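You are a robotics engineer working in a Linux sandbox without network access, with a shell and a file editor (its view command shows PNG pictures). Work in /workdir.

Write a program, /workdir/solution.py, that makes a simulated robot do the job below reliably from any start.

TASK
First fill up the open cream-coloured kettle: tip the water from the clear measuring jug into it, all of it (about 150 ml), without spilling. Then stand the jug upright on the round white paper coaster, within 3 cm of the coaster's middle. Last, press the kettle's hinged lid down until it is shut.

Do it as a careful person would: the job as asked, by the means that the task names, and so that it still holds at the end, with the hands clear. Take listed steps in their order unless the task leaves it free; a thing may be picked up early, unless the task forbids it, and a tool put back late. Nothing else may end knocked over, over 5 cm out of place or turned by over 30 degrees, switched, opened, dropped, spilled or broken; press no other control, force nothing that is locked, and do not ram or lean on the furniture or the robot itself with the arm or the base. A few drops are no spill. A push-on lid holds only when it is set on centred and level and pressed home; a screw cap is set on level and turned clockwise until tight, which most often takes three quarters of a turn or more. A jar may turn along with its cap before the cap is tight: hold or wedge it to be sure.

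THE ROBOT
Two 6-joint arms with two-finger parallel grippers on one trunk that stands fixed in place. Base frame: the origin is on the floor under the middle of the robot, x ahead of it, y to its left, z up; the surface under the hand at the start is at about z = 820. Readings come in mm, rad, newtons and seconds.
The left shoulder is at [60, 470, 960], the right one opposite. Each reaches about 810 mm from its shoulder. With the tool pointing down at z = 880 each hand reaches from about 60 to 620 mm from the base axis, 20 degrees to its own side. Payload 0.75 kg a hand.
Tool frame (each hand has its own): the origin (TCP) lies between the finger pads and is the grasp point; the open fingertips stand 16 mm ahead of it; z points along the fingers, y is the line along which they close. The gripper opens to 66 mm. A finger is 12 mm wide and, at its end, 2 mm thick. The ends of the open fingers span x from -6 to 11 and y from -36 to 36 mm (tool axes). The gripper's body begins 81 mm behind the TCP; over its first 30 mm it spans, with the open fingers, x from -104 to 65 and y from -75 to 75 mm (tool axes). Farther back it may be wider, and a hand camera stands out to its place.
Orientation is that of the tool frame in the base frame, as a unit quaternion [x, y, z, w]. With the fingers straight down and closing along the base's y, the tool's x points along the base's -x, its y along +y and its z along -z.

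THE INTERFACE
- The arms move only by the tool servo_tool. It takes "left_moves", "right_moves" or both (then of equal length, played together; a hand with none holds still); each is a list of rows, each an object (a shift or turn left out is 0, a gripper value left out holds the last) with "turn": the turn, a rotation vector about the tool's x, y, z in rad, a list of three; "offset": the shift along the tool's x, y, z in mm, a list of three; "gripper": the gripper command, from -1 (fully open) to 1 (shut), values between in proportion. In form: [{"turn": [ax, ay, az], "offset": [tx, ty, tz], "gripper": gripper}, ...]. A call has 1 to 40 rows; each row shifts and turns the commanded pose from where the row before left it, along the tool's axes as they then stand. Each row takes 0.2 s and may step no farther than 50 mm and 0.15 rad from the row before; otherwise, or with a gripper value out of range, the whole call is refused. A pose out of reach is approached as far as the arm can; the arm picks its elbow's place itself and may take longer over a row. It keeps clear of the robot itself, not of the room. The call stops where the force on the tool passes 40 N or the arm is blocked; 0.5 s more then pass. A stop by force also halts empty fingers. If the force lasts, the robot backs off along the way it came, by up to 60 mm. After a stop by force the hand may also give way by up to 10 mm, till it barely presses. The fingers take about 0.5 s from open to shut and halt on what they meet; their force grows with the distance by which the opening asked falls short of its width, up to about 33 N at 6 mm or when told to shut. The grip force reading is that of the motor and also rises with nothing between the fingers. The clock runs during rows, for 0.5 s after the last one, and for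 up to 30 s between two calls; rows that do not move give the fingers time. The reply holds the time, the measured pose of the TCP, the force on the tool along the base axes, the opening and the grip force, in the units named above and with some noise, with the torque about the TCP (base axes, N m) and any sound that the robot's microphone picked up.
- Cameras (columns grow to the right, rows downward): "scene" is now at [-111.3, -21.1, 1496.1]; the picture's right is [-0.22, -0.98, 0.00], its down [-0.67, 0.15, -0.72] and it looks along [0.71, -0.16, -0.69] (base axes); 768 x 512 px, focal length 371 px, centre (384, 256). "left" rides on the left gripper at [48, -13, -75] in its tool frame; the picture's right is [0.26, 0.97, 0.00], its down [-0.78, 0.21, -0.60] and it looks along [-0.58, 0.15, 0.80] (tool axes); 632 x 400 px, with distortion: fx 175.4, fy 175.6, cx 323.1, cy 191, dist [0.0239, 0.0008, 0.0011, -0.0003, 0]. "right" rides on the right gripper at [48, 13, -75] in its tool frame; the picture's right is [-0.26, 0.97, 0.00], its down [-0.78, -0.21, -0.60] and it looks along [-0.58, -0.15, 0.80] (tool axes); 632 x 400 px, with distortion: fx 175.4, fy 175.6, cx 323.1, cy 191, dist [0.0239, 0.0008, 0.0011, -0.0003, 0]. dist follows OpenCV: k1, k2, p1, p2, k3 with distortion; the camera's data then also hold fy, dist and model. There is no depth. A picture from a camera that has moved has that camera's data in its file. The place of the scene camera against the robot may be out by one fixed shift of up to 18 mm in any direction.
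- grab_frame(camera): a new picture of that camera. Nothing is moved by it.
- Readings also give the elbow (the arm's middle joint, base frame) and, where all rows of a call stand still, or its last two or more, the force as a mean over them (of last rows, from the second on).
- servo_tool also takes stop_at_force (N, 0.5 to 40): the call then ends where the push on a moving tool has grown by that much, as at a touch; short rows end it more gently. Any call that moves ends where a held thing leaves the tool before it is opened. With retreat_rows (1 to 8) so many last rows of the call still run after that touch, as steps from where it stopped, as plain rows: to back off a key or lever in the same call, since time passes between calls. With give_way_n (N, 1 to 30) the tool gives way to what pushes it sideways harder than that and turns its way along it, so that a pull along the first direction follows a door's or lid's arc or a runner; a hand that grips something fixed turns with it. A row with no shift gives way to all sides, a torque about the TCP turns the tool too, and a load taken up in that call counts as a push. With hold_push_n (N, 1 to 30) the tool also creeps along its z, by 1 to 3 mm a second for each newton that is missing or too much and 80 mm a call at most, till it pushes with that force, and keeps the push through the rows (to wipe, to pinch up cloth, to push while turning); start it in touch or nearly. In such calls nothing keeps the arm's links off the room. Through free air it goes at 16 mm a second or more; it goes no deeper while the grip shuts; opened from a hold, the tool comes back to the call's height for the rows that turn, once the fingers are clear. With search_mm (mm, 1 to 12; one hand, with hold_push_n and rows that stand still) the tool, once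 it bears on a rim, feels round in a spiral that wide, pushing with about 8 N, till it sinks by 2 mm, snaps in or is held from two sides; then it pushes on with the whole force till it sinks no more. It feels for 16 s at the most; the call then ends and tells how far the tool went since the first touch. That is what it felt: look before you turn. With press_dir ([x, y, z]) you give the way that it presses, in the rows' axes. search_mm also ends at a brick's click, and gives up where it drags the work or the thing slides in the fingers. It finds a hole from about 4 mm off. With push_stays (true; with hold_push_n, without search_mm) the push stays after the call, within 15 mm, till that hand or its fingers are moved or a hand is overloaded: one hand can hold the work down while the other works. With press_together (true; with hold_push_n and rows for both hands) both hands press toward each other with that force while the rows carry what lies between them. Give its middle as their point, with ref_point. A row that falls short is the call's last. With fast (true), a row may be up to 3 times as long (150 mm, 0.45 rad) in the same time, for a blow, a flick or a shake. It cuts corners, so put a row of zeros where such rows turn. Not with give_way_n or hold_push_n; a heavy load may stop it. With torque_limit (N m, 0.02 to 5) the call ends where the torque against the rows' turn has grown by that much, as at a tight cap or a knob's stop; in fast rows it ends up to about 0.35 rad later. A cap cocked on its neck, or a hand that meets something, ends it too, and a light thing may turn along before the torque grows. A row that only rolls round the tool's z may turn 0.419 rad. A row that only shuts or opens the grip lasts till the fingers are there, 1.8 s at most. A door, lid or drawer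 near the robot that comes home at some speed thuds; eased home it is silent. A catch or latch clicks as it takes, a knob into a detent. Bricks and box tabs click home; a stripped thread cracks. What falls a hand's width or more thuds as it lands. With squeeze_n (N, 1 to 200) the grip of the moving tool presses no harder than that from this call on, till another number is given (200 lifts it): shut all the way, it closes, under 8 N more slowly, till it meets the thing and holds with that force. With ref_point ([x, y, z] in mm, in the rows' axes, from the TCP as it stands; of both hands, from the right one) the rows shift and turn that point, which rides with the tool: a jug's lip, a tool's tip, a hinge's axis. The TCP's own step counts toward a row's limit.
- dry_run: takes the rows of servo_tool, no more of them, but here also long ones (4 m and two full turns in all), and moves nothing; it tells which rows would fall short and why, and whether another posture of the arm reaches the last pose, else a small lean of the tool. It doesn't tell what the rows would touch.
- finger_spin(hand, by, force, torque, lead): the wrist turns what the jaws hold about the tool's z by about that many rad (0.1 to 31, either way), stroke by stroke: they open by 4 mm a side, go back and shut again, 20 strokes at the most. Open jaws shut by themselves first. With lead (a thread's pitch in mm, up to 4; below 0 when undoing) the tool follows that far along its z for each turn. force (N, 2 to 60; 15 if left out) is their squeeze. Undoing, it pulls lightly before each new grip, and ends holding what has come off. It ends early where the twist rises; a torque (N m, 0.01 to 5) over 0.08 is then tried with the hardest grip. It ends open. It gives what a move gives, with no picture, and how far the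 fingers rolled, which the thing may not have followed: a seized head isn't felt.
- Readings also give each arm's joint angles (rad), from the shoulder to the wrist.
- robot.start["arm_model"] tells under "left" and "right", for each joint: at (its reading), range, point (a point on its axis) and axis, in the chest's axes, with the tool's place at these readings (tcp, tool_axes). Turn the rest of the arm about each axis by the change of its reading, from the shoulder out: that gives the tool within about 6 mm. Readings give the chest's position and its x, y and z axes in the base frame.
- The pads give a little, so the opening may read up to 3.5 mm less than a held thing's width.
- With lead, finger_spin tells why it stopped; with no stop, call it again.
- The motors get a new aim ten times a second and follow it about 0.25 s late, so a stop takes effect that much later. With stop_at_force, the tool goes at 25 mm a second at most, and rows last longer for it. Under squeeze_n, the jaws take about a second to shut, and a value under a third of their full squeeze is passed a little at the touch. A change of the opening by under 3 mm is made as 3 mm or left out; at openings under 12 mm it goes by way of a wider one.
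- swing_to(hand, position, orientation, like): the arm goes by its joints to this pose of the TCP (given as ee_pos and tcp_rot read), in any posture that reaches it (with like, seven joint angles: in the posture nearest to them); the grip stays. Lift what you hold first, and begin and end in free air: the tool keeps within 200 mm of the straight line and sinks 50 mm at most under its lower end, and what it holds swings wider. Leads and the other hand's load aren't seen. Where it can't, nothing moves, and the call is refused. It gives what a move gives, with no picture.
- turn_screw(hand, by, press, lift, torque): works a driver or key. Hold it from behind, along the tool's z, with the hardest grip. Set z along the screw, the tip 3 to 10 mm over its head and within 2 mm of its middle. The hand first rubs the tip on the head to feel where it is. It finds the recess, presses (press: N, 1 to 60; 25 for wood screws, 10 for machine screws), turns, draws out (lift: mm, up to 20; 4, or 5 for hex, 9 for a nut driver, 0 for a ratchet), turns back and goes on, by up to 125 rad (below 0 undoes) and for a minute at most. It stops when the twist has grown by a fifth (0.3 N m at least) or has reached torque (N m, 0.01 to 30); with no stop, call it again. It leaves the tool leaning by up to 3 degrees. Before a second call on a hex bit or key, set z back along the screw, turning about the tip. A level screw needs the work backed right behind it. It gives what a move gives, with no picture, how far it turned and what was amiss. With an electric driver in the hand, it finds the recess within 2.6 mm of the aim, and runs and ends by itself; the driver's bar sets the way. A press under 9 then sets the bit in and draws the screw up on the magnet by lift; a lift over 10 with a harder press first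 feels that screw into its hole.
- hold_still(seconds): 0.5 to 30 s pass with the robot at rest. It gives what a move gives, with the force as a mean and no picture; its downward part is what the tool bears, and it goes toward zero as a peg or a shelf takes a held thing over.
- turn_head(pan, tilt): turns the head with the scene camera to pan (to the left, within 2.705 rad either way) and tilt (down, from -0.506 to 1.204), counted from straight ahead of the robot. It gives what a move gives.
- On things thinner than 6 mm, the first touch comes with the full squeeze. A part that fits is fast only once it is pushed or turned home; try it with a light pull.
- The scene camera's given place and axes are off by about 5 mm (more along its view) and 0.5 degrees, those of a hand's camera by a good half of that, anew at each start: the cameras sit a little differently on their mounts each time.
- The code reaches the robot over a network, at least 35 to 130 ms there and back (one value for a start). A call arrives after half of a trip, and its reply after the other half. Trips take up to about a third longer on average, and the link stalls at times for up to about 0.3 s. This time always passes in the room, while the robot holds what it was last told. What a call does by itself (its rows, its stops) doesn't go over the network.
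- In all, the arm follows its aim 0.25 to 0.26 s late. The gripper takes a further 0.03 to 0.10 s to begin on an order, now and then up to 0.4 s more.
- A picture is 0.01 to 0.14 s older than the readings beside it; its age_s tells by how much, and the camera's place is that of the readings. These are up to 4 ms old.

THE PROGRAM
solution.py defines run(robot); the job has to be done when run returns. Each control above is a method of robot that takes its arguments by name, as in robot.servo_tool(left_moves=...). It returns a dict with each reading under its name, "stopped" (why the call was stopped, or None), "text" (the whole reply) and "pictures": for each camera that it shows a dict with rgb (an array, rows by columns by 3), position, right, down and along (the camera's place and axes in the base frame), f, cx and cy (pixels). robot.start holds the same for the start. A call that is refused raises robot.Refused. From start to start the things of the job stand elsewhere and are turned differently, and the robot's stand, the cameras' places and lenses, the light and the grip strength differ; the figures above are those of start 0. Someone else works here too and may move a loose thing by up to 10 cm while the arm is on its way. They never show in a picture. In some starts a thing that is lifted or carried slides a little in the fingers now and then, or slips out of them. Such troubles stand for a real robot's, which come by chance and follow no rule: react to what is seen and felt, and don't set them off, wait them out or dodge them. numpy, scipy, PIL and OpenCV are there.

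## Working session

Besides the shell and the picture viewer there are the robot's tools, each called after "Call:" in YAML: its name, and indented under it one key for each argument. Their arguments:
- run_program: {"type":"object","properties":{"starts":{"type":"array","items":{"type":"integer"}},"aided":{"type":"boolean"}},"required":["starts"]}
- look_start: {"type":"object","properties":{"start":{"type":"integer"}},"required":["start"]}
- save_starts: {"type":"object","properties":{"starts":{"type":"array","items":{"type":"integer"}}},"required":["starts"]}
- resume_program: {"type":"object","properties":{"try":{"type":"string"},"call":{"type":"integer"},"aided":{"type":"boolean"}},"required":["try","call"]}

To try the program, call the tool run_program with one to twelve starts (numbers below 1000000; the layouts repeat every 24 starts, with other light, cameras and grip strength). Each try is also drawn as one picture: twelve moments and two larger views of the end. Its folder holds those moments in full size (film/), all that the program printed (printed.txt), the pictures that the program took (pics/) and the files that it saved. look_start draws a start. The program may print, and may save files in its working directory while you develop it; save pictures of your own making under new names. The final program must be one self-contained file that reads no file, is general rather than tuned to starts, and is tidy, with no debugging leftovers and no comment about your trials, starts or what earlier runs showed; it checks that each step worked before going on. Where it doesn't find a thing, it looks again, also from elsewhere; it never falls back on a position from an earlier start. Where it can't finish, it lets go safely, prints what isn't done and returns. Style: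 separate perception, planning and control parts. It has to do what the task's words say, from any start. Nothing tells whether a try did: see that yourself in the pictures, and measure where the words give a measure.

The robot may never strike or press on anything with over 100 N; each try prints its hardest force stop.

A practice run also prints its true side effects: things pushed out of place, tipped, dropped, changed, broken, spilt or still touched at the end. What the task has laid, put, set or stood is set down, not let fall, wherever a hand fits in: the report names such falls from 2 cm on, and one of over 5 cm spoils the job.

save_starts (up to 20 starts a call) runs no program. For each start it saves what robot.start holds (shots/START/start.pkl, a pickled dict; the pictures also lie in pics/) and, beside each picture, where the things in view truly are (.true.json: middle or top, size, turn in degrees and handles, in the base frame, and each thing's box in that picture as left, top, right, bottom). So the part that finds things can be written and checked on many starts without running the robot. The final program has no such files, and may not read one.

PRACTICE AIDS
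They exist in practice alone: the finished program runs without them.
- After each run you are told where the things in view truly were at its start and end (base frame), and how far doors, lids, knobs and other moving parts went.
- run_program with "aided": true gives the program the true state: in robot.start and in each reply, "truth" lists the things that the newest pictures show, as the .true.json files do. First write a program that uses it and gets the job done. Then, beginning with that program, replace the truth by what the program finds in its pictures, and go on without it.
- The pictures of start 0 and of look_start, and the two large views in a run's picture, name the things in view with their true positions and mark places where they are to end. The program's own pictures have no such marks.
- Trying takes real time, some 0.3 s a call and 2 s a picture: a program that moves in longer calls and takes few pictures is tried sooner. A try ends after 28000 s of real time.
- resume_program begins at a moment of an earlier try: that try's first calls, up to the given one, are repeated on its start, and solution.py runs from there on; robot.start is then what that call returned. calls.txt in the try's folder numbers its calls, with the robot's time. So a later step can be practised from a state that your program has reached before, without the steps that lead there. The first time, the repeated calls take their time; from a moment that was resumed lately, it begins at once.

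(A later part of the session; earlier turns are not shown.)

Call:
run_program:
  starts: [2400,2402,2403,2404,2407,2415,2416,2423,2417,2401,2420,2409]
  aided: true

```text
start 2400: the program crashed; ended at 319 s after 192 calls; force stops 6, the hardest at 40 N; side effects: none; picture: runs/018_start2400/film.png
truly, at the start (base frame, mm): measuring jug middle [370.0, 144.0, 892.0], turned -90.0 degrees; kettle middle [475.0, -147.0, 918.0], turned 11.0 degrees; right coaster top [661.0, 212.0, 820.0], turned -172.0 degrees; kettle lid middle [496.0, -143.0, 1076.0], turned to 81.8 degrees (shut 0.0, open 82.0); make-up mirror arm middle [532.0, 632.0, 1380.0], turned to 60.0 degrees (shut 0.0, open 60.0); cleaning cloth middle [447.0, 348.0, 823.0], its own corners [[337.0, 463.0, 823.0], [331.0, 245.0, 823.0], [551.0, 238.0, 823.0], [557.0, 456.0, 823.0]], 100% lying open; mirror cloth middle [447.0, 608.0, 823.0], its own corners [[337.0, 723.0, 823.0], [330.0, 506.0, 823.0], [550.0, 498.0, 823.0], [557.0, 715.0, 823.0]], 100% lying open; mug middle [630.0, 440.0, 867.0], turned -20.0 degrees
truly, at the end (base frame, mm): measuring jug middle [349.0, 187.0, 894.0], turned -104.0 degrees; kettle middle [475.0, -147.0, 918.0], turned 11.0 degrees; right coaster top [661.0, 212.0, 820.0], turned -172.0 degrees; kettle lid middle [496.0, -143.0, 1076.0], turned to 81.8 degrees (shut 0.0, open 82.0); make-up mirror arm middle [532.0, 632.0, 1380.0], turned to 60.0 degrees (shut 0.0, open 60.0); mirror cloth middle [447.0, 608.0, 823.0], its own corners [[337.0, 723.0, 823.0], [330.0, 506.0, 823.0], [550.0, 498.0, 823.0], [557.0, 715.0, 823.0]], 100% lying open; cleaning cloth middle [447.0, 348.0, 823.0], its own corners [[337.0, 463.0, 823.0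], [331.0, 245.0, 821.0], [550.0, 238.0, 823.0], [557.0, 455.0, 823.0]], 100% lying open; mug middle [630.0, 440.0, 867.0], turned -20.0 degrees
truly, parts that move: kettle lid turns from 0 (shut) to 82 (open) degrees: 81.8 at the start, 81.8 to 81.8 on the way, 81.8 at the end; make-up mirror arm turns from 0 (shut) to 60 (open) degrees: 60 at the start, 60 to 60 on the way, 60 at the end; top linen drawer slides from 0 (shut) to 360 (open) mm: 0 at the start, 0 to 0 on the way, 0 at the end; hair dryer switch slides from 0 (shut) to 16 (open) mm: -0 at the start, -0 to -0 on the way, -0 at the end; kettle switch turns from 0 (shut) to 14 (open) degrees: 0 at the start, 0 to 0 on the way, 0 at the end; make-up mirror turns from 0 (shut) to 35 (open) degrees: -0 at the start, -0 to -0 on the way, -0 at the end
INJECT ('jug', 60, 70, 15)
Trouble: the jug or the kettle is out of sight
Trouble: stopped in row 5 (left hand): the force on the tool passed its limit at 40 N (the readings are from after the stop); the commanded pose is now the measured one
Trouble: stopped in row 5 (left hand): the force on the tool passed its limit at 40 N (the readings are from after the stop); the commanded pose is now the measured one
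Trouble: stopped in row 7 (left hand): the force on the tool passed its limit at 40 N (the readings are from after the stop); the commanded pose is now the measured one
Trouble: stopped in row 6 (left hand): the force on the tool passed its limit at 40 N (the readings are from after the stop); the commanded pose is now the measured one
Trouble: stopped in row 4 (left hand): the force on the tool passed its limit at 40 N (the readings are from after the stop); the commanded pose is now the measured one
Not done: fill the kettle; stand the jug on the coaster; shut the lid; see that the jug is still on the coaster
Traceback (most recent call last):
  File "solution.py", line 1924, in run
    spy.save(); pickle.dump(_S.get('fits'),open('fits.pkl','wb'))
                ~~~~~~~~~~~^^^^^^^^^^^^^^^^^^^^^^^^^^^^^^^^^^^^^^
_pickle.PicklingError: Can't pickle <class '<run_path>.Move'>: import of module '<run_path>' failed

start 2402: the program crashed; ended at 160 s after 80 calls; force stops 1, the hardest at 40 N; side effects: none; picture: runs/018_start2402/film.png
truly, at the start (base frame, mm): measuring jug middle [270.0, 165.0, 892.0], turned -90.0 degrees; kettle middle [377.0, -82.0, 918.0], turned 19.0 degrees; right coaster top [479.0, 226.0, 820.0], turned 112.0 degrees; kettle lid middle [397.0, -74.0, 1076.0], turned to 81.8 degrees (shut 0.0, open 82.0); cleaning cloth middle [347.0, 398.0, 823.0], its own corners [[237.0, 513.0, 823.0], [231.0, 295.0, 823.0], [451.0, 288.0, 823.0], [457.0, 506.0, 823.0]], 100% lying open; mug middle [530.0, 490.0, 867.0], turned -20.0 degrees; mirror cloth middle [347.0, 658.0, 823.0], its own corners [[237.0, 773.0, 823.0], [230.0, 556.0, 823.0], [450.0, 548.0, 823.0], [457.0, 765.0, 823.0]], 100% lying open; spent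 reed middle [650.0, -452.0, 917.0], turned -90.0 degrees
truly, at the end (base frame, mm): measuring jug middle [467.0, 223.0, 893.0], turned 169.0 degrees; kettle middle [377.0, -82.0, 918.0], turned 19.0 degrees; kettle lid middle [350.0, -90.0, 1019.0], turned to -0.0 degrees (shut 0.0, open 82.0); cleaning cloth middle [347.0, 398.0, 823.0], its own corners [[237.0, 513.0, 823.0], [231.0, 295.0, 823.0], [451.0, 288.0, 823.0], [457.0, 506.0, 823.0]], 100% lying open; mug middle [530.0, 490.0, 867.0], turned -20.0 degrees; mirror cloth middle [347.0, 658.0, 823.0], its own corners [[237.0, 773.0, 823.0], [230.0, 556.0, 823.0], [450.0, 548.0, 823.0], [457.0, 765.0, 823.0]], 100% lying open; spent reed middle [650.0, -452.0, 917.0], turned -90.0 degrees; paper coaster middle [479.0, 226.0, 820.0], turned 92.0 degrees
truly, parts that move: kettle lid turns from 0 (shut) to 82 (open) degrees: 81.8 at the start, -0 to 81.8 on the way, -0 at the end; kettle switch turns from 0 (shut) to 14 (open) degrees: 0 at the start, 0 to 0 on the way, 0 at the end; hair dryer switch slides from 0 (shut) to 16 (open) mm: -0 at the start, -0 to -0 on the way, -0 at the end; top linen drawer slides from 0 (shut) to 360 (open) mm: 0 at the start, 0 to 0 on the way, 0 at the end; small spray bottle trigger turns from 0 (shut) to 20 (open) degrees: -0 at the start, -0 to -0 on the way, -0 at the end
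INJECT ('jug', 90, -20, -20)
Trouble: the jug or the kettle is out of sight
Trouble: stopped in row 2 (left hand): the force on the tool passed its limit at 40 N (the readings are from after the stop); the commanded pose is now the measured one
Done: fill the kettle
Done: stand the jug on the coaster
Done: shut the lid
Done: see that the jug is still on the coaster
Traceback (most recent call last):
  File "solution.py", line 1924, in run
    spy.save(); pickle.dump(_S.get('fits'),open('fits.pkl','wb'))
                ~~~~~~~~~~~^^^^^^^^^^^^^^^^^^^^^^^^^^^^^^^^^^^^^^
_pickle.PicklingError: Can't pickle <class '<run_path>.Move'>: import of module '<run_path>' failed

start 2403: the program ran to its end; ended at 175 s after 89 calls; force stops 0; side effects: none; picture: runs/018_start2403/film.png
truly, at the start (base frame, mm): measuring jug middle [337.0, 170.0, 892.0], turned -90.0 degrees; kettle middle [377.0, -73.0, 918.0], turned -72.0 degrees; right coaster top [585.0, 259.0, 820.0], turned 146.0 degrees; kettle lid middle [384.0, -93.0, 1076.0], turned to 81.8 degrees (shut 0.0, open 82.0); cleaning cloth middle [347.0, 398.0, 823.0], its own corners [[237.0, 513.0, 823.0], [231.0, 295.0, 823.0], [451.0, 288.0, 823.0], [457.0, 506.0, 823.0]], 100% lying open; mug middle [530.0, 490.0, 867.0], turned -20.0 degrees; mirror cloth middle [347.0, 658.0, 823.0], its own corners [[237.0, 773.0, 823.0], [230.0, 556.0, 823.0], [450.0, 548.0, 823.0], [457.0, 765.0, 823.0]], 100% lying open; spent reed middle [650.0, -452.0, 917.0], turned -90.0 degrees
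truly, at the end (base frame, mm): measuring jug middle [586.0, 257.0, 893.0], turned -169.0 degrees; kettle middle [377.0, -73.0, 918.0], turned -72.0 degrees; kettle lid middle [369.0, -46.0, 1019.0], turned to -0.0 degrees (shut 0.0, open 82.0); cleaning cloth middle [347.0, 398.0, 823.0], its own corners [[237.0, 513.0, 823.0], [231.0, 295.0, 823.0], [451.0, 288.0, 823.0], [457.0, 506.0, 823.0]], 100% lying open; mug middle [530.0, 490.0, 867.0], turned -20.0 degrees; mirror cloth middle [347.0, 658.0, 823.0], its own corners [[237.0, 773.0, 823.0], [230.0, 556.0, 823.0], [450.0, 548.0, 823.0], [457.0, 765.0, 823.0]], 100% lying open; spent reed middle [650.0, -452.0, 917.0], turned -90.0 degrees
truly, parts that move: kettle lid turns from 0 (shut) to 82 (open) degrees: 81.8 at the start, -0 to 82 on the way, -0 at the end; kettle switch turns from 0 (shut) to 14 (open) degrees: 0 at the start, 0 to 0 on the way, 0 at the end; hair dryer switch slides from 0 (shut) to 16 (open) mm: -0 at the start, -0 to -0 on the way, -0 at the end; small spray bottle trigger turns from 0 (shut) to 20 (open) degrees: -0 at the start, -0 to -0 on the way, -0 at the end; top linen drawer slides from 0 (shut) to 360 (open) mm: 0 at the start, 0 to 0 on the way, 0 at the end; make-up mirror turns from 0 (shut) to 35 (open) degrees: -0 at the start, -0 to -0 on the way, -0 at the end
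INJECT ('kettle1', 60, -70, 10)
Trouble: the kettle has been moved
Trouble: the kettle has been moved
Done: fill the kettle
Done: stand the jug on the coaster
Done: shut the lid
Done: see that the jug is still on the coaster

start 2404: the program ran to its end; ended at 195 s after 112 calls; force stops 0; side effects: none; picture: runs/018_start2404/film.png
truly, at the start (base frame, mm): measuring jug middle [361.0, 112.0, 892.0], turned -90.0 degrees; kettle middle [407.0, -145.0, 918.0], turned 44.0 degrees; right coaster top [662.0, 180.0, 820.0], turned -148.0 degrees; kettle lid middle [422.0, -130.0, 1076.0], turned to 81.8 degrees (shut 0.0, open 82.0); cleaning cloth middle [447.0, 348.0, 823.0], its own corners [[337.0, 463.0, 823.0], [331.0, 245.0, 823.0], [551.0, 238.0, 823.0], [557.0, 456.0, 823.0]], 100% lying open; mirror cloth middle [447.0, 608.0, 823.0], its own corners [[337.0, 723.0, 823.0], [330.0, 506.0, 823.0], [550.0, 498.0, 823.0], [557.0, 715.0, 823.0]], 100% lying open; mug middle [630.0, 440.0, 867.0], turned -20.0 degrees
truly, at the end (base frame, mm): measuring jug middle [668.0, 164.0, 893.0], turned -100.0 degrees; kettle middle [407.0, -145.0, 918.0], turned 44.0 degrees; right coaster top [662.0, 180.0, 820.0], turned -148.0 degrees; kettle lid middle [386.0, -164.0, 1019.0], turned to -0.0 degrees (shut 0.0, open 82.0); mirror cloth middle [447.0, 608.0, 823.0], its own corners [[337.0, 723.0, 823.0], [330.0, 506.0, 823.0], [550.0, 498.0, 823.0], [557.0, 715.0, 823.0]], 100% lying open; cleaning cloth middle [447.0, 348.0, 823.0], its own corners [[337.0, 463.0, 823.0], [331.0, 245.0, 823.0], [551.0, 238.0, 823.0], [557.0, 456.0, 823.0]], 100% lying open; mug middle [630.0, 440.0, 867.0], turned -20.0 degrees
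truly, parts that move: kettle lid turns from 0 (shut) to 82 (open) degrees: 81.8 at the start, -0 to 81.8 on the way, -0 at the end; kettle switch turns from 0 (shut) to 14 (open) degrees: 0 at the start, 0 to 0 on the way, 0 at the end; make-up mirror arm turns from 0 (shut) to 60 (open) degrees: 60 at the start, 60 to 60 on the way, 60 at the end; make-up mirror turns from 0 (shut) to 35 (open) degrees: -0 at the start, -0 to -0 on the way, -0 at the end; top linen drawer slides from 0 (shut) to 360 (open) mm: 0 at the start, 0 to 0 on the way, 0 at the end; small spray bottle trigger turns from 0 (shut) to 20 (open) degrees: -0 at the start, -0 to -0 on the way, -0 at the end; hair dryer switch slides from 0 (shut) to 16 (open) mm: -0 at the start, -0 to -0 on the way, -0 at the end
INJECT ('kettle1', -30, 85, -15)
Trouble: the kettle has been moved
Done: fill the kettle
Done: stand the jug on the coaster
Done: shut the lid
Done: see that the jug is still on the coaster

start 2407: the program ran to its end; ended at 214 s after 126 calls; force stops 0; side effects: none; picture: runs/018_start2407/film.png
truly, at the start (base frame, mm): measuring jug middle [325.0, 31.0, 892.0], turned -90.0 degrees; kettle middle [516.0, -170.0, 918.0], turned 3.0 degrees; right coaster top [571.0, 193.0, 820.0], turned 81.0 degrees; kettle lid middle [538.0, -169.0, 1076.0], turned to 81.8 degrees (shut 0.0, open 82.0); mirror cloth middle [397.0, 558.0, 823.0], its own corners [[287.0, 673.0, 823.0], [280.0, 456.0, 823.0], [500.0, 448.0, 823.0], [507.0, 665.0, 823.0]], 100% lying open; cleaning cloth middle [397.0, 298.0, 823.0], its own corners [[287.0, 413.0, 823.0], [281.0, 195.0, 823.0], [501.0, 188.0, 823.0], [507.0, 406.0, 823.0]], 100% lying open; mug middle [580.0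, 390.0, 867.0], turned -20.0 degrees
truly, at the end (base frame, mm): measuring jug middle [567.0, 189.0, 893.0], turned -110.0 degrees; kettle middle [516.0, -169.0, 918.0], turned 3.0 degrees; right coaster top [571.0, 193.0, 820.0], turned 81.0 degrees; kettle lid middle [488.0, -170.0, 1019.0], turned to -0.0 degrees (shut 0.0, open 82.0); mirror cloth middle [397.0, 558.0, 823.0], its own corners [[287.0, 673.0, 823.0], [280.0, 456.0, 823.0], [500.0, 448.0, 823.0], [507.0, 665.0, 823.0]], 100% lying open; cleaning cloth middle [397.0, 298.0, 823.0], its own corners [[287.0, 413.0, 823.0], [281.0, 195.0, 823.0], [501.0, 188.0, 823.0], [507.0, 406.0, 823.0]], 100% lying open; mug middle [580.0, 390.0, 867.0], turned -20.0 degrees
truly, parts that move: kettle lid turns from 0 (shut) to 82 (open) degrees: 81.8 at the start, -0 to 82 on the way, -0 at the end; make-up mirror arm turns from 0 (shut) to 60 (open) degrees: 60 at the start, 60 to 60 on the way, 60 at the end; make-up mirror turns from 0 (shut) to 35 (open) degrees: -0 at the start, -0 to -0 on the way, -0 at the end; hair dryer switch slides from 0 (shut) to 16 (open) mm: -0 at the start, -0 to -0 on the way, -0 at the end; small spray bottle trigger turns from 0 (shut) to 20 (open) degrees: -0 at the start, -0 to -0 on the way, -0 at the end; top linen drawer slides from 0 (shut) to 360 (open) mm: 0 at the start, 0 to 0 on the way, 0 at the end; kettle switch turns from 0 (shut) to 14 (open) degrees: 0 at the start, 0 to 0 on the way, 0 at the end
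INJECT ('kettle2', -70, 60, 15)
Done: fill the kettle
Done: stand the jug on the coaster
Done: shut the lid
Done: see that the jug is still on the coaster

start 2415: the program ran to its end; ended at 188 s after 106 calls; force stops 0; side effects: none; picture: runs/018_start2415/film.png
truly, at the start (base frame, mm): measuring jug middle [310.0, 208.0, 892.0], turned -90.0 degrees; kettle middle [374.0, -128.0, 918.0], turned -60.0 degrees; right coaster top [595.0, 344.0, 820.0], turned -65.0 degrees; kettle lid middle [385.0, -147.0, 1076.0], turned to 81.8 degrees (shut 0.0, open 82.0); cleaning cloth middle [397.0, 448.0, 823.0], its own corners [[287.0, 563.0, 823.0], [281.0, 345.0, 823.0], [501.0, 338.0, 823.0], [507.0, 556.0, 823.0]], 100% lying open; make-up mirror arm middle [482.0, 732.0, 1380.0], turned to 60.0 degrees (shut 0.0, open 60.0); mug middle [580.0, 540.0, 867.0], turned -20.0 degrees; kettle switch middle [303.0, -198.0, 842.0], turned to 0.0 degrees (shut 0.0, open 14.0); mirror cloth middle [397.0, 708.0, 823.0], its own corners [[287.0, 823.0, 823.0], [280.0, 606.0, 823.0], [500.0, 598.0, 823.0], [507.0, 815.0, 823.0]], 100% lying open
truly, at the end (base frame, mm): measuring jug middle [596.0, 330.0, 893.0], turned -90.0 degrees; kettle middle [374.0, -128.0, 918.0], turned -60.0 degrees; right coaster top [595.0, 344.0, 820.0], turned -65.0 degrees; kettle lid middle [360.0, -104.0, 1019.0], turned to -0.0 degrees (shut 0.0, open 82.0); cleaning cloth middle [397.0, 448.0, 823.0], its own corners [[287.0, 563.0, 823.0], [281.0, 345.0, 823.0], [501.0, 338.0, 823.0], [507.0, 556.0, 823.0]], 100% lying open; make-up mirror arm middle [482.0, 732.0, 1380.0], turned to 60.0 degrees (shut 0.0, open 60.0); mug middle [580.0, 540.0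, 867.0], turned -20.0 degrees; kettle switch middle [303.0, -198.0, 842.0], turned to 0.0 degrees (shut 0.0, open 14.0); mirror cloth middle [397.0, 708.0, 823.0], its own corners [[287.0, 823.0, 823.0], [280.0, 606.0, 823.0], [500.0, 598.0, 823.0], [507.0, 815.0, 823.0]], 100% lying open
truly, parts that move: kettle lid turns from 0 (shut) to 82 (open) degrees: 81.8 at the start, -0 to 81.8 on the way, -0 at the end; make-up mirror arm turns from 0 (shut) to 60 (open) degrees: 60 at the start, 60 to 60 on the way, 60 at the end; kettle switch turns from 0 (shut) to 14 (open) degrees: 0 at the start, 0 to 0 on the way, 0 at the end; top linen drawer slides from 0 (shut) to 360 (open) mm: 0 at the start, 0 to 0 on the way, 0 at the end; make-up mirror turns from 0 (shut) to 35 (open) degrees: -0 at the start, -0 to -0 on the way, -0 at the end; small spray bottle trigger turns from 0 (shut) to 20 (open) degrees: -0 at the start, -0 to -0 on the way, -0 at the end
INJECT ('coaster', -50, -80, 0)
Done: fill the kettle
Done: stand the jug on the coaster
Done: shut the lid
Done: see that the jug is still on the coaster

start 2416: the program ran to its end; ended at 202 s after 110 calls; force stops 0; side effects: none; picture: runs/018_start2416/film.png
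truly, at the start (base frame, mm): measuring jug middle [300.0, 146.0, 892.0], turned -90.0 degrees; kettle middle [416.0, -77.0, 918.0], turned 97.0 degrees; right coaster top [624.0, 272.0, 820.0], turned 76.0 degrees; kettle lid middle [413.0, -55.0, 1076.0], turned to 81.8 degrees (shut 0.0, open 82.0); make-up mirror arm middle [432.0, 682.0, 1380.0], turned to 60.0 degrees (shut 0.0, open 60.0); cleaning cloth middle [347.0, 398.0, 823.0], its own corners [[237.0, 513.0, 823.0], [231.0, 295.0, 823.0], [451.0, 288.0, 823.0], [457.0, 506.0, 823.0]], 100% lying open; mug middle [530.0, 490.0, 867.0], turned -20.0 degrees; mirror cloth middle [347.0, 658.0, 823.0], its own corners [[237.0, 773.0, 823.0], [230.0, 556.0, 823.0], [450.0, 548.0, 823.0], [457.0, 765.0, 823.0]], 100% lying open; make-up mirror middle [483.0, 652.0, 1480.0], turned to -0.0 degrees (shut 0.0, open 35.0); spent reed middle [650.0, -452.0, 917.0], turned -90.0 degrees
truly, at the end (base frame, mm): measuring jug middle [614.0, 269.0, 893.0], turned -140.0 degrees; kettle middle [416.0, -77.0, 918.0], turned 97.0 degrees; kettle lid middle [419.0, -105.0, 1019.0], turned to -0.0 degrees (shut 0.0, open 82.0); make-up mirror arm middle [432.0, 682.0, 1380.0], turned to 60.0 degrees (shut 0.0, open 60.0); cleaning cloth middle [347.0, 398.0, 823.0], its own corners [[237.0, 513.0, 823.0], [231.0, 295.0, 823.0], [451.0, 288.0, 823.0], [457.0, 506.0, 823.0]], 100% lying open; mug middle [530.0, 490.0, 867.0], turned -20.0 degrees; mirror cloth middle [347.0, 658.0, 823.0], its own corners [[237.0, 773.0, 823.0], [230.0, 556.0, 823.0], [450.0, 548.0, 823.0], [457.0, 765.0, 823.0]], 100% lying open; make-up mirror middle [483.0, 652.0, 1480.0], turned to -0.0 degrees (shut 0.0, open 35.0); spent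 reed middle [650.0, -452.0, 917.0], turned -90.0 degrees
truly, parts that move: kettle lid turns from 0 (shut) to 82 (open) degrees: 81.8 at the start, -0 to 81.8 on the way, -0 at the end; make-up mirror arm turns from 0 (shut) to 60 (open) degrees: 60 at the start, 60 to 60 on the way, 60 at the end; make-up mirror turns from 0 (shut) to 35 (open) degrees: -0 at the start, -0 to -0 on the way, -0 at the end; kettle switch turns from 0 (shut) to 14 (open) degrees: 0 at the start, 0 to 0 on the way, 0 at the end; top linen drawer slides from 0 (shut) to 360 (open) mm: 0 at the start, 0 to 0 on the way, 0 at the end; small spray bottle trigger turns from 0 (shut) to 20 (open) degrees: -0 at the start, -0 to -0 on the way, -0 at the end; hair dryer switch slides from 0 (shut) to 16 (open) mm: -0 at the start, -0 to -0 on the way, -0 at the end
INJECT ('jug2', 70, -50, 10)
Done: fill the kettle
Done: stand the jug on the coaster
Done: shut the lid
Done: see that the jug is still on the coaster

start 2423: the program ran to its end; ended at 191 s after 113 calls; force stops 0; side effects: none; picture: runs/018_start2423/film.png
truly, at the start (base frame, mm): measuring jug middle [407.0, 139.0, 892.0], turned -90.0 degrees; kettle middle [390.0, -128.0, 918.0], turned 109.0 degrees; kettle lid middle [382.0, -108.0, 1076.0], turned to 81.8 degrees (shut 0.0, open 82.0); cleaning cloth middle [397.0, 348.0, 823.0], its own corners [[287.0, 463.0, 823.0], [281.0, 245.0, 823.0], [501.0, 238.0, 823.0], [507.0, 456.0, 823.0]], 100% lying open; mirror cloth middle [397.0, 608.0, 823.0], its own corners [[287.0, 723.0, 823.0], [280.0, 506.0, 823.0], [500.0, 498.0, 823.0], [507.0, 715.0, 823.0]], 100% lying open; mug middle [580.0, 440.0, 867.0], turned -20.0 degrees
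truly, at the end (base frame, mm): measuring jug middle [538.0, 145.0, 893.0], turned -91.0 degrees; kettle middle [390.0, -128.0, 918.0], turned 109.0 degrees; right coaster top [546.0, 153.0, 820.0], turned -40.0 degrees; kettle lid middle [398.0, -155.0, 1019.0], turned to -0.0 degrees (shut 0.0, open 82.0); cleaning cloth middle [397.0, 348.0, 823.0], its own corners [[287.0, 463.0, 823.0], [281.0, 245.0, 823.0], [501.0, 238.0, 823.0], [507.0, 456.0, 823.0]], 100% lying open; mirror cloth middle [397.0, 608.0, 823.0], its own corners [[287.0, 723.0, 823.0], [280.0, 506.0, 823.0], [500.0, 498.0, 823.0], [507.0, 715.0, 823.0]], 100% lying open; mug middle [580.0, 440.0, 867.0], turned -20.0 degrees
truly, parts that move: kettle lid turns from 0 (shut) to 82 (open) degrees: 81.8 at the start, -0 to 81.8 on the way, -0 at the end; kettle switch turns from 0 (shut) to 14 (open) degrees: 0 at the start, 0 to 0 on the way, 0 at the end; top linen drawer slides from 0 (shut) to 360 (open) mm: 0 at the start, 0 to 0 on the way, 0 at the end; make-up mirror arm turns from 0 (shut) to 60 (open) degrees: 60 at the start, 60 to 60 on the way, 60 at the end; make-up mirror turns from 0 (shut) to 35 (open) degrees: -0 at the start, -0 to -0 on the way, -0 at the end; small spray bottle trigger turns from 0 (shut) to 20 (open) degrees: -0 at the start, -0 to -0 on the way, -0 at the end
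solution.py:451: RuntimeWarning: divide by zero encountered in divide
  inward *= np.sign(((inner - start) / inward).real)
INJECT ('nocoaster',)
Done: fill the kettle
Done: stand the jug on the coaster
Done: shut the lid
Done: see that the jug is still on the coaster

start 2417: the program ran to its end; ended at 155 s after 83 calls; force stops 0; side effects: none; picture: runs/018_start2417/film.png
truly, at the start (base frame, mm): measuring jug middle [324.0, 157.0, 892.0], turned -90.0 degrees; kettle middle [394.0, -77.0, 918.0], turned -56.0 degrees; right coaster top [495.0, 175.0, 820.0], turned -113.0 degrees; kettle lid middle [406.0, -95.0, 1076.0], turned to 81.8 degrees (shut 0.0, open 82.0); cleaning cloth middle [347.0, 398.0, 823.0], its own corners [[237.0, 513.0, 823.0], [231.0, 295.0, 823.0], [451.0, 288.0, 823.0], [457.0, 506.0, 823.0]], 100% lying open; mug middle [530.0, 490.0, 867.0], turned -20.0 degrees; mirror cloth middle [347.0, 658.0, 823.0], its own corners [[237.0, 773.0, 823.0], [230.0, 556.0, 823.0], [450.0, 548.0, 823.0], [457.0, 765.0, 823.0]], 100% lying open; spent reed middle [650.0, -452.0, 917.0], turned -90.0 degrees; kettle switch middle [327.0, -151.0, 842.0], turned to 0.0 degrees (shut 0.0, open 14.0)
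truly, at the end (base frame, mm): measuring jug middle [498.0, 177.0, 893.0], turned -172.0 degrees; kettle middle [394.0, -77.0, 918.0], turned -56.0 degrees; right coaster top [495.0, 175.0, 820.0], turned -113.0 degrees; kettle lid middle [378.0, -54.0, 1019.0], turned to -0.0 degrees (shut 0.0, open 82.0); cleaning cloth middle [347.0, 398.0, 823.0], its own corners [[237.0, 513.0, 823.0], [231.0, 295.0, 823.0], [451.0, 288.0, 823.0], [457.0, 506.0, 823.0]], 100% lying open; mug middle [530.0, 490.0, 867.0], turned -20.0 degrees; mirror cloth middle [347.0, 658.0, 823.0], its own corners [[237.0, 773.0, 823.0], [230.0, 556.0, 823.0], [450.0, 548.0, 823.0], [457.0, 765.0, 823.0]], 100% lying open; spent reed middle [650.0, -452.0, 917.0], turned -90.0 degrees; kettle switch middle [327.0, -151.0, 842.0], turned to 0.0 degrees (shut 0.0, open 14.0)
truly, parts that move: kettle lid turns from 0 (shut) to 82 (open) degrees: 81.8 at the start, -0 to 81.8 on the way, -0 at the end; kettle switch turns from 0 (shut) to 14 (open) degrees: 0 at the start, 0 to 0 on the way, 0 at the end; hair dryer switch slides from 0 (shut) to 16 (open) mm: -0 at the start, -0 to -0 on the way, -0 at the end; small spray bottle trigger turns from 0 (shut) to 20 (open) degrees: -0 at the start, -0 to -0 on the way, -0 at the end; make-up mirror turns from 0 (shut) to 35 (open) degrees: -0 at the start, -0 to -0 on the way, -0 at the end
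INJECT ('slide_full', 3, 1)
Done: fill the kettle
Done: stand the jug on the coaster
Done: shut the lid
Done: see that the jug is still on the coaster

start 2401: the program ran to its end; ended at 197 s after 107 calls; force stops 0; side effects: none; picture: runs/018_start2401/film.png
truly, at the start (base frame, mm): measuring jug middle [467.0, 21.0, 892.0], turned -90.0 degrees; kettle middle [489.0, -226.0, 918.0], turned 104.0 degrees; right coaster top [716.0, 202.0, 820.0], turned -161.0 degrees; kettle lid middle [483.0, -205.0, 1076.0], turned to 81.8 degrees (shut 0.0, open 82.0); make-up mirror arm middle [532.0, 582.0, 1380.0], turned to 60.0 degrees (shut 0.0, open 60.0); mirror cloth middle [447.0, 558.0, 823.0], its own corners [[337.0, 673.0, 823.0], [330.0, 456.0, 823.0], [550.0, 447.0, 823.0], [557.0, 665.0, 823.0]], 100% lying open; cleaning cloth middle [447.0, 298.0, 823.0], its own corners [[337.0, 413.0, 823.0], [331.0, 195.0, 823.0], [551.0, 188.0, 823.0], [557.0, 405.0, 823.0]], 100% lying open; make-up mirror middle [583.0, 552.0, 1480.0], turned to -0.0 degrees (shut 0.0, open 35.0); mug middle [630.0, 390.0, 867.0], turned -20.0 degrees
truly, at the end (base frame, mm): measuring jug middle [715.0, 186.0, 893.0], turned -99.0 degrees; kettle middle [489.0, -226.0, 918.0], turned 104.0 degrees; kettle lid middle [496.0, -253.0, 1019.0], turned to -0.0 degrees (shut 0.0, open 82.0); make-up mirror arm middle [532.0, 582.0, 1380.0], turned to 60.0 degrees (shut 0.0, open 60.0); mirror cloth middle [447.0, 558.0, 823.0], its own corners [[337.0, 673.0, 823.0], [330.0, 456.0, 823.0], [550.0, 447.0, 823.0], [557.0, 665.0, 823.0]], 100% lying open; cleaning cloth middle [447.0, 298.0, 823.0], its own corners [[337.0, 413.0, 823.0], [331.0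, 195.0, 823.0], [551.0, 188.0, 823.0], [557.0, 405.0, 823.0]], 100% lying open; make-up mirror middle [583.0, 552.0, 1480.0], turned to -0.0 degrees (shut 0.0, open 35.0); mug middle [630.0, 390.0, 867.0], turned -20.0 degrees
truly, parts that move: kettle lid turns from 0 (shut) to 82 (open) degrees: 81.8 at the start, -0 to 81.8 on the way, -0 at the end; make-up mirror arm turns from 0 (shut) to 60 (open) degrees: 60 at the start, 60 to 60 on the way, 60 at the end; make-up mirror turns from 0 (shut) to 35 (open) degrees: -0 at the start, -0 to -0 on the way, -0 at the end; kettle switch turns from 0 (shut) to 14 (open) degrees: 0 at the start, 0 to 0 on the way, 0 at the end; top linen drawer slides from 0 (shut) to 360 (open) mm: 0 at the start, 0 to 0 on the way, 0 at the end; hair dryer switch slides from 0 (shut) to 16 (open) mm: -0 at the start, -0 to -0 on the way, -0 at the end; small spray bottle trigger turns from 0 (shut) to 20 (open) degrees: -0 at the start, -0 to -0 on the way, -0 at the end
INJECT ('slide_empty', 3, 1)
Done: fill the kettle
Done: stand the jug on the coaster
Done: shut the lid
Done: see that the jug is still on the coaster

start 2420: the program crashed; ended at 178 s after 99 calls; force stops 0; side effects: none; picture: runs/018_start2420/film.png
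truly, at the start (base frame, mm): measuring jug middle [369.0, 184.0, 892.0], turned -90.0 degrees; kettle middle [386.0, -123.0, 918.0], turned -15.0 degrees; right coaster top [602.0, 335.0, 820.0], turned -54.0 degrees; kettle lid middle [408.0, -128.0, 1076.0], turned to 81.8 degrees (shut 0.0, open 82.0); make-up mirror arm middle [432.0, 682.0, 1380.0], turned to 60.0 degrees (shut 0.0, open 60.0); cleaning cloth middle [347.0, 398.0, 823.0], its own corners [[237.0, 513.0, 823.0], [231.0, 295.0, 823.0], [451.0, 288.0, 823.0], [457.0, 506.0, 823.0]], 100% lying open; mug middle [530.0, 490.0, 867.0], turned -20.0 degrees; mirror cloth middle [347.0, 658.0, 823.0], its own corners [[237.0, 773.0, 823.0], [230.0, 556.0, 823.0], [450.0, 548.0, 823.0], [457.0, 765.0, 823.0]], 100% lying open; kettle switch middle [385.0, -223.0, 842.0], turned to 0.0 degrees (shut 0.0, open 14.0); spent reed middle [650.0, -452.0, 917.0], turned -90.0 degrees
truly, at the end (base frame, mm): measuring jug middle [606.0, 332.0, 893.0], turned -140.0 degrees; kettle middle [386.0, -123.0, 918.0], turned -15.0 degrees; right coaster top [602.0, 335.0, 820.0], turned -54.0 degrees; kettle lid middle [359.0, -115.0, 1019.0], turned to -0.0 degrees (shut 0.0, open 82.0); make-up mirror arm middle [432.0, 682.0, 1380.0], turned to 60.0 degrees (shut 0.0, open 60.0); cleaning cloth middle [347.0, 398.0, 823.0], its own corners [[237.0, 513.0, 823.0], [231.0, 295.0, 823.0], [451.0, 288.0, 823.0], [457.0, 506.0, 823.0]], 100% lying open; mug middle [530.0, 490.0, 867.0], turned -20.0 degrees; mirror cloth middle [347.0, 658.0, 823.0], its own corners [[237.0, 773.0, 823.0], [230.0, 556.0, 823.0], [450.0, 548.0, 823.0], [457.0, 765.0, 823.0]], 100% lying open; kettle switch middle [385.0,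 -223.0, 842.0], turned to 0.0 degrees (shut 0.0, open 14.0); spent reed middle [650.0, -452.0, 917.0], turned -90.0 degrees
truly, parts that move: kettle lid turns from 0 (shut) to 82 (open) degrees: 81.8 at the start, -0 to 81.8 on the way, -0 at the end; make-up mirror arm turns from 0 (shut) to 60 (open) degrees: 60 at the start, 60 to 60 on the way, 60 at the end; kettle switch turns from 0 (shut) to 14 (open) degrees: 0 at the start, 0 to 0 on the way, 0 at the end; top linen drawer slides from 0 (shut) to 360 (open) mm: 0 at the start, 0 to 0 on the way, 0 at the end; small spray bottle trigger turns from 0 (shut) to 20 (open) degrees: -0 at the start, -0 to -0 on the way, -0 at the end; make-up mirror turns from 0 (shut) to 35 (open) degrees: -0 at the start, -0 to -0 on the way, -0 at the end; hair dryer switch slides from 0 (shut) to 16 (open) mm: -0 at the start, -0 to -0 on the way, -0 at the end
INJECT ('drop',)
Trouble: stopped: something
Trouble: the jug is not in the hand
Done: fill the kettle
Done: stand the jug on the coaster
Done: shut the lid
Done: see that the jug is still on the coaster
Traceback (most recent call last):
  File "solution.py", line 1924, in run
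    spy.save(); pickle.dump(_S.get('fits'),open('fits.pkl','wb'))
                ~~~~~~~~~~~^^^^^^^^^^^^^^^^^^^^^^^^^^^^^^^^^^^^^^
_pickle.PicklingError: Can't pickle <class '<run_path>.Move'>: import of module '<run_path>' failed

start 2409: the program ran to its end; ended at 139 s after 77 calls; force stops 0; side effects: none; picture: runs/018_start2409/film.png
truly, at the start (base frame, mm): measuring jug middle [404.0, 164.0, 892.0], turned -90.0 degrees; kettle middle [342.0, -118.0, 918.0], turned -50.0 degrees; kettle lid middle [357.0, -134.0, 1076.0], turned to 81.8 degrees (shut 0.0, open 82.0); cleaning cloth middle [347.0, 398.0, 823.0], its own corners [[237.0, 513.0, 823.0], [231.0, 295.0, 823.0], [451.0, 288.0, 823.0], [457.0, 506.0, 823.0]], 100% lying open; mug middle [530.0, 490.0, 867.0], turned -20.0 degrees; mirror cloth middle [347.0, 658.0, 823.0], its own corners [[237.0, 773.0, 823.0], [230.0, 556.0, 823.0], [450.0, 548.0, 823.0], [457.0, 765.0, 823.0]], 100% lying open; kettle switch middle [284.0, -199.0, 842.0], turned to 0.0 degrees (shut 0.0, open 14.0); spent reed middle [650.0, -452.0, 917.0], turned -90.0 degrees
truly, at the end (base frame, mm): measuring jug middle [552.0, 251.0, 893.0], turned -170.0 degrees; kettle middle [342.0, -118.0, 918.0], turned -50.0 degrees; kettle lid middle [325.0, -96.0, 1019.0], turned to -0.0 degrees (shut 0.0, open 82.0); cleaning cloth middle [347.0, 398.0, 823.0], its own corners [[237.0, 513.0, 823.0], [231.0, 295.0, 823.0], [451.0, 288.0, 823.0], [457.0, 506.0, 823.0]], 100% lying open; mug middle [530.0, 490.0, 867.0], turned -20.0 degrees; mirror cloth middle [347.0, 658.0, 823.0], its own corners [[237.0, 773.0, 823.0], [230.0, 556.0, 823.0], [450.0, 548.0, 823.0], [457.0, 765.0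, 823.0]], 100% lying open; kettle switch middle [284.0, -199.0, 842.0], turned to 0.0 degrees (shut 0.0, open 14.0); spent reed middle [650.0, -452.0, 917.0], turned -90.0 degrees
truly, parts that move: kettle lid turns from 0 (shut) to 82 (open) degrees: 81.8 at the start, -0 to 81.8 on the way, -0 at the end; kettle switch turns from 0 (shut) to 14 (open) degrees: 0 at the start, 0 to 0 on the way, 0 at the end; small spray bottle trigger turns from 0 (shut) to 20 (open) degrees: -0 at the start, -0 to -0 on the way, -0 at the end; top linen drawer slides from 0 (shut) to 360 (open) mm: 0 at the start, 0 to 0 on the way, 0 at the end; hair dryer switch slides from 0 (shut) to 16 (open) mm: -0 at the start, -0 to -0 on the way, -0 at the end; make-up mirror arm turns from 0 (shut) to 60 (open) degrees: 60 at the start, 60 to 60 on the way, 60 at the end; make-up mirror turns from 0 (shut) to 35 (open) degrees: -0 at the start, -0 to -0 on the way, -0 at the end
INJECT ('kettle0', 80, 40, 20)
Done: fill the kettle
Done: stand the jug on the coaster
Done: shut the lid
Done: see that the jug is still on the coaster
```

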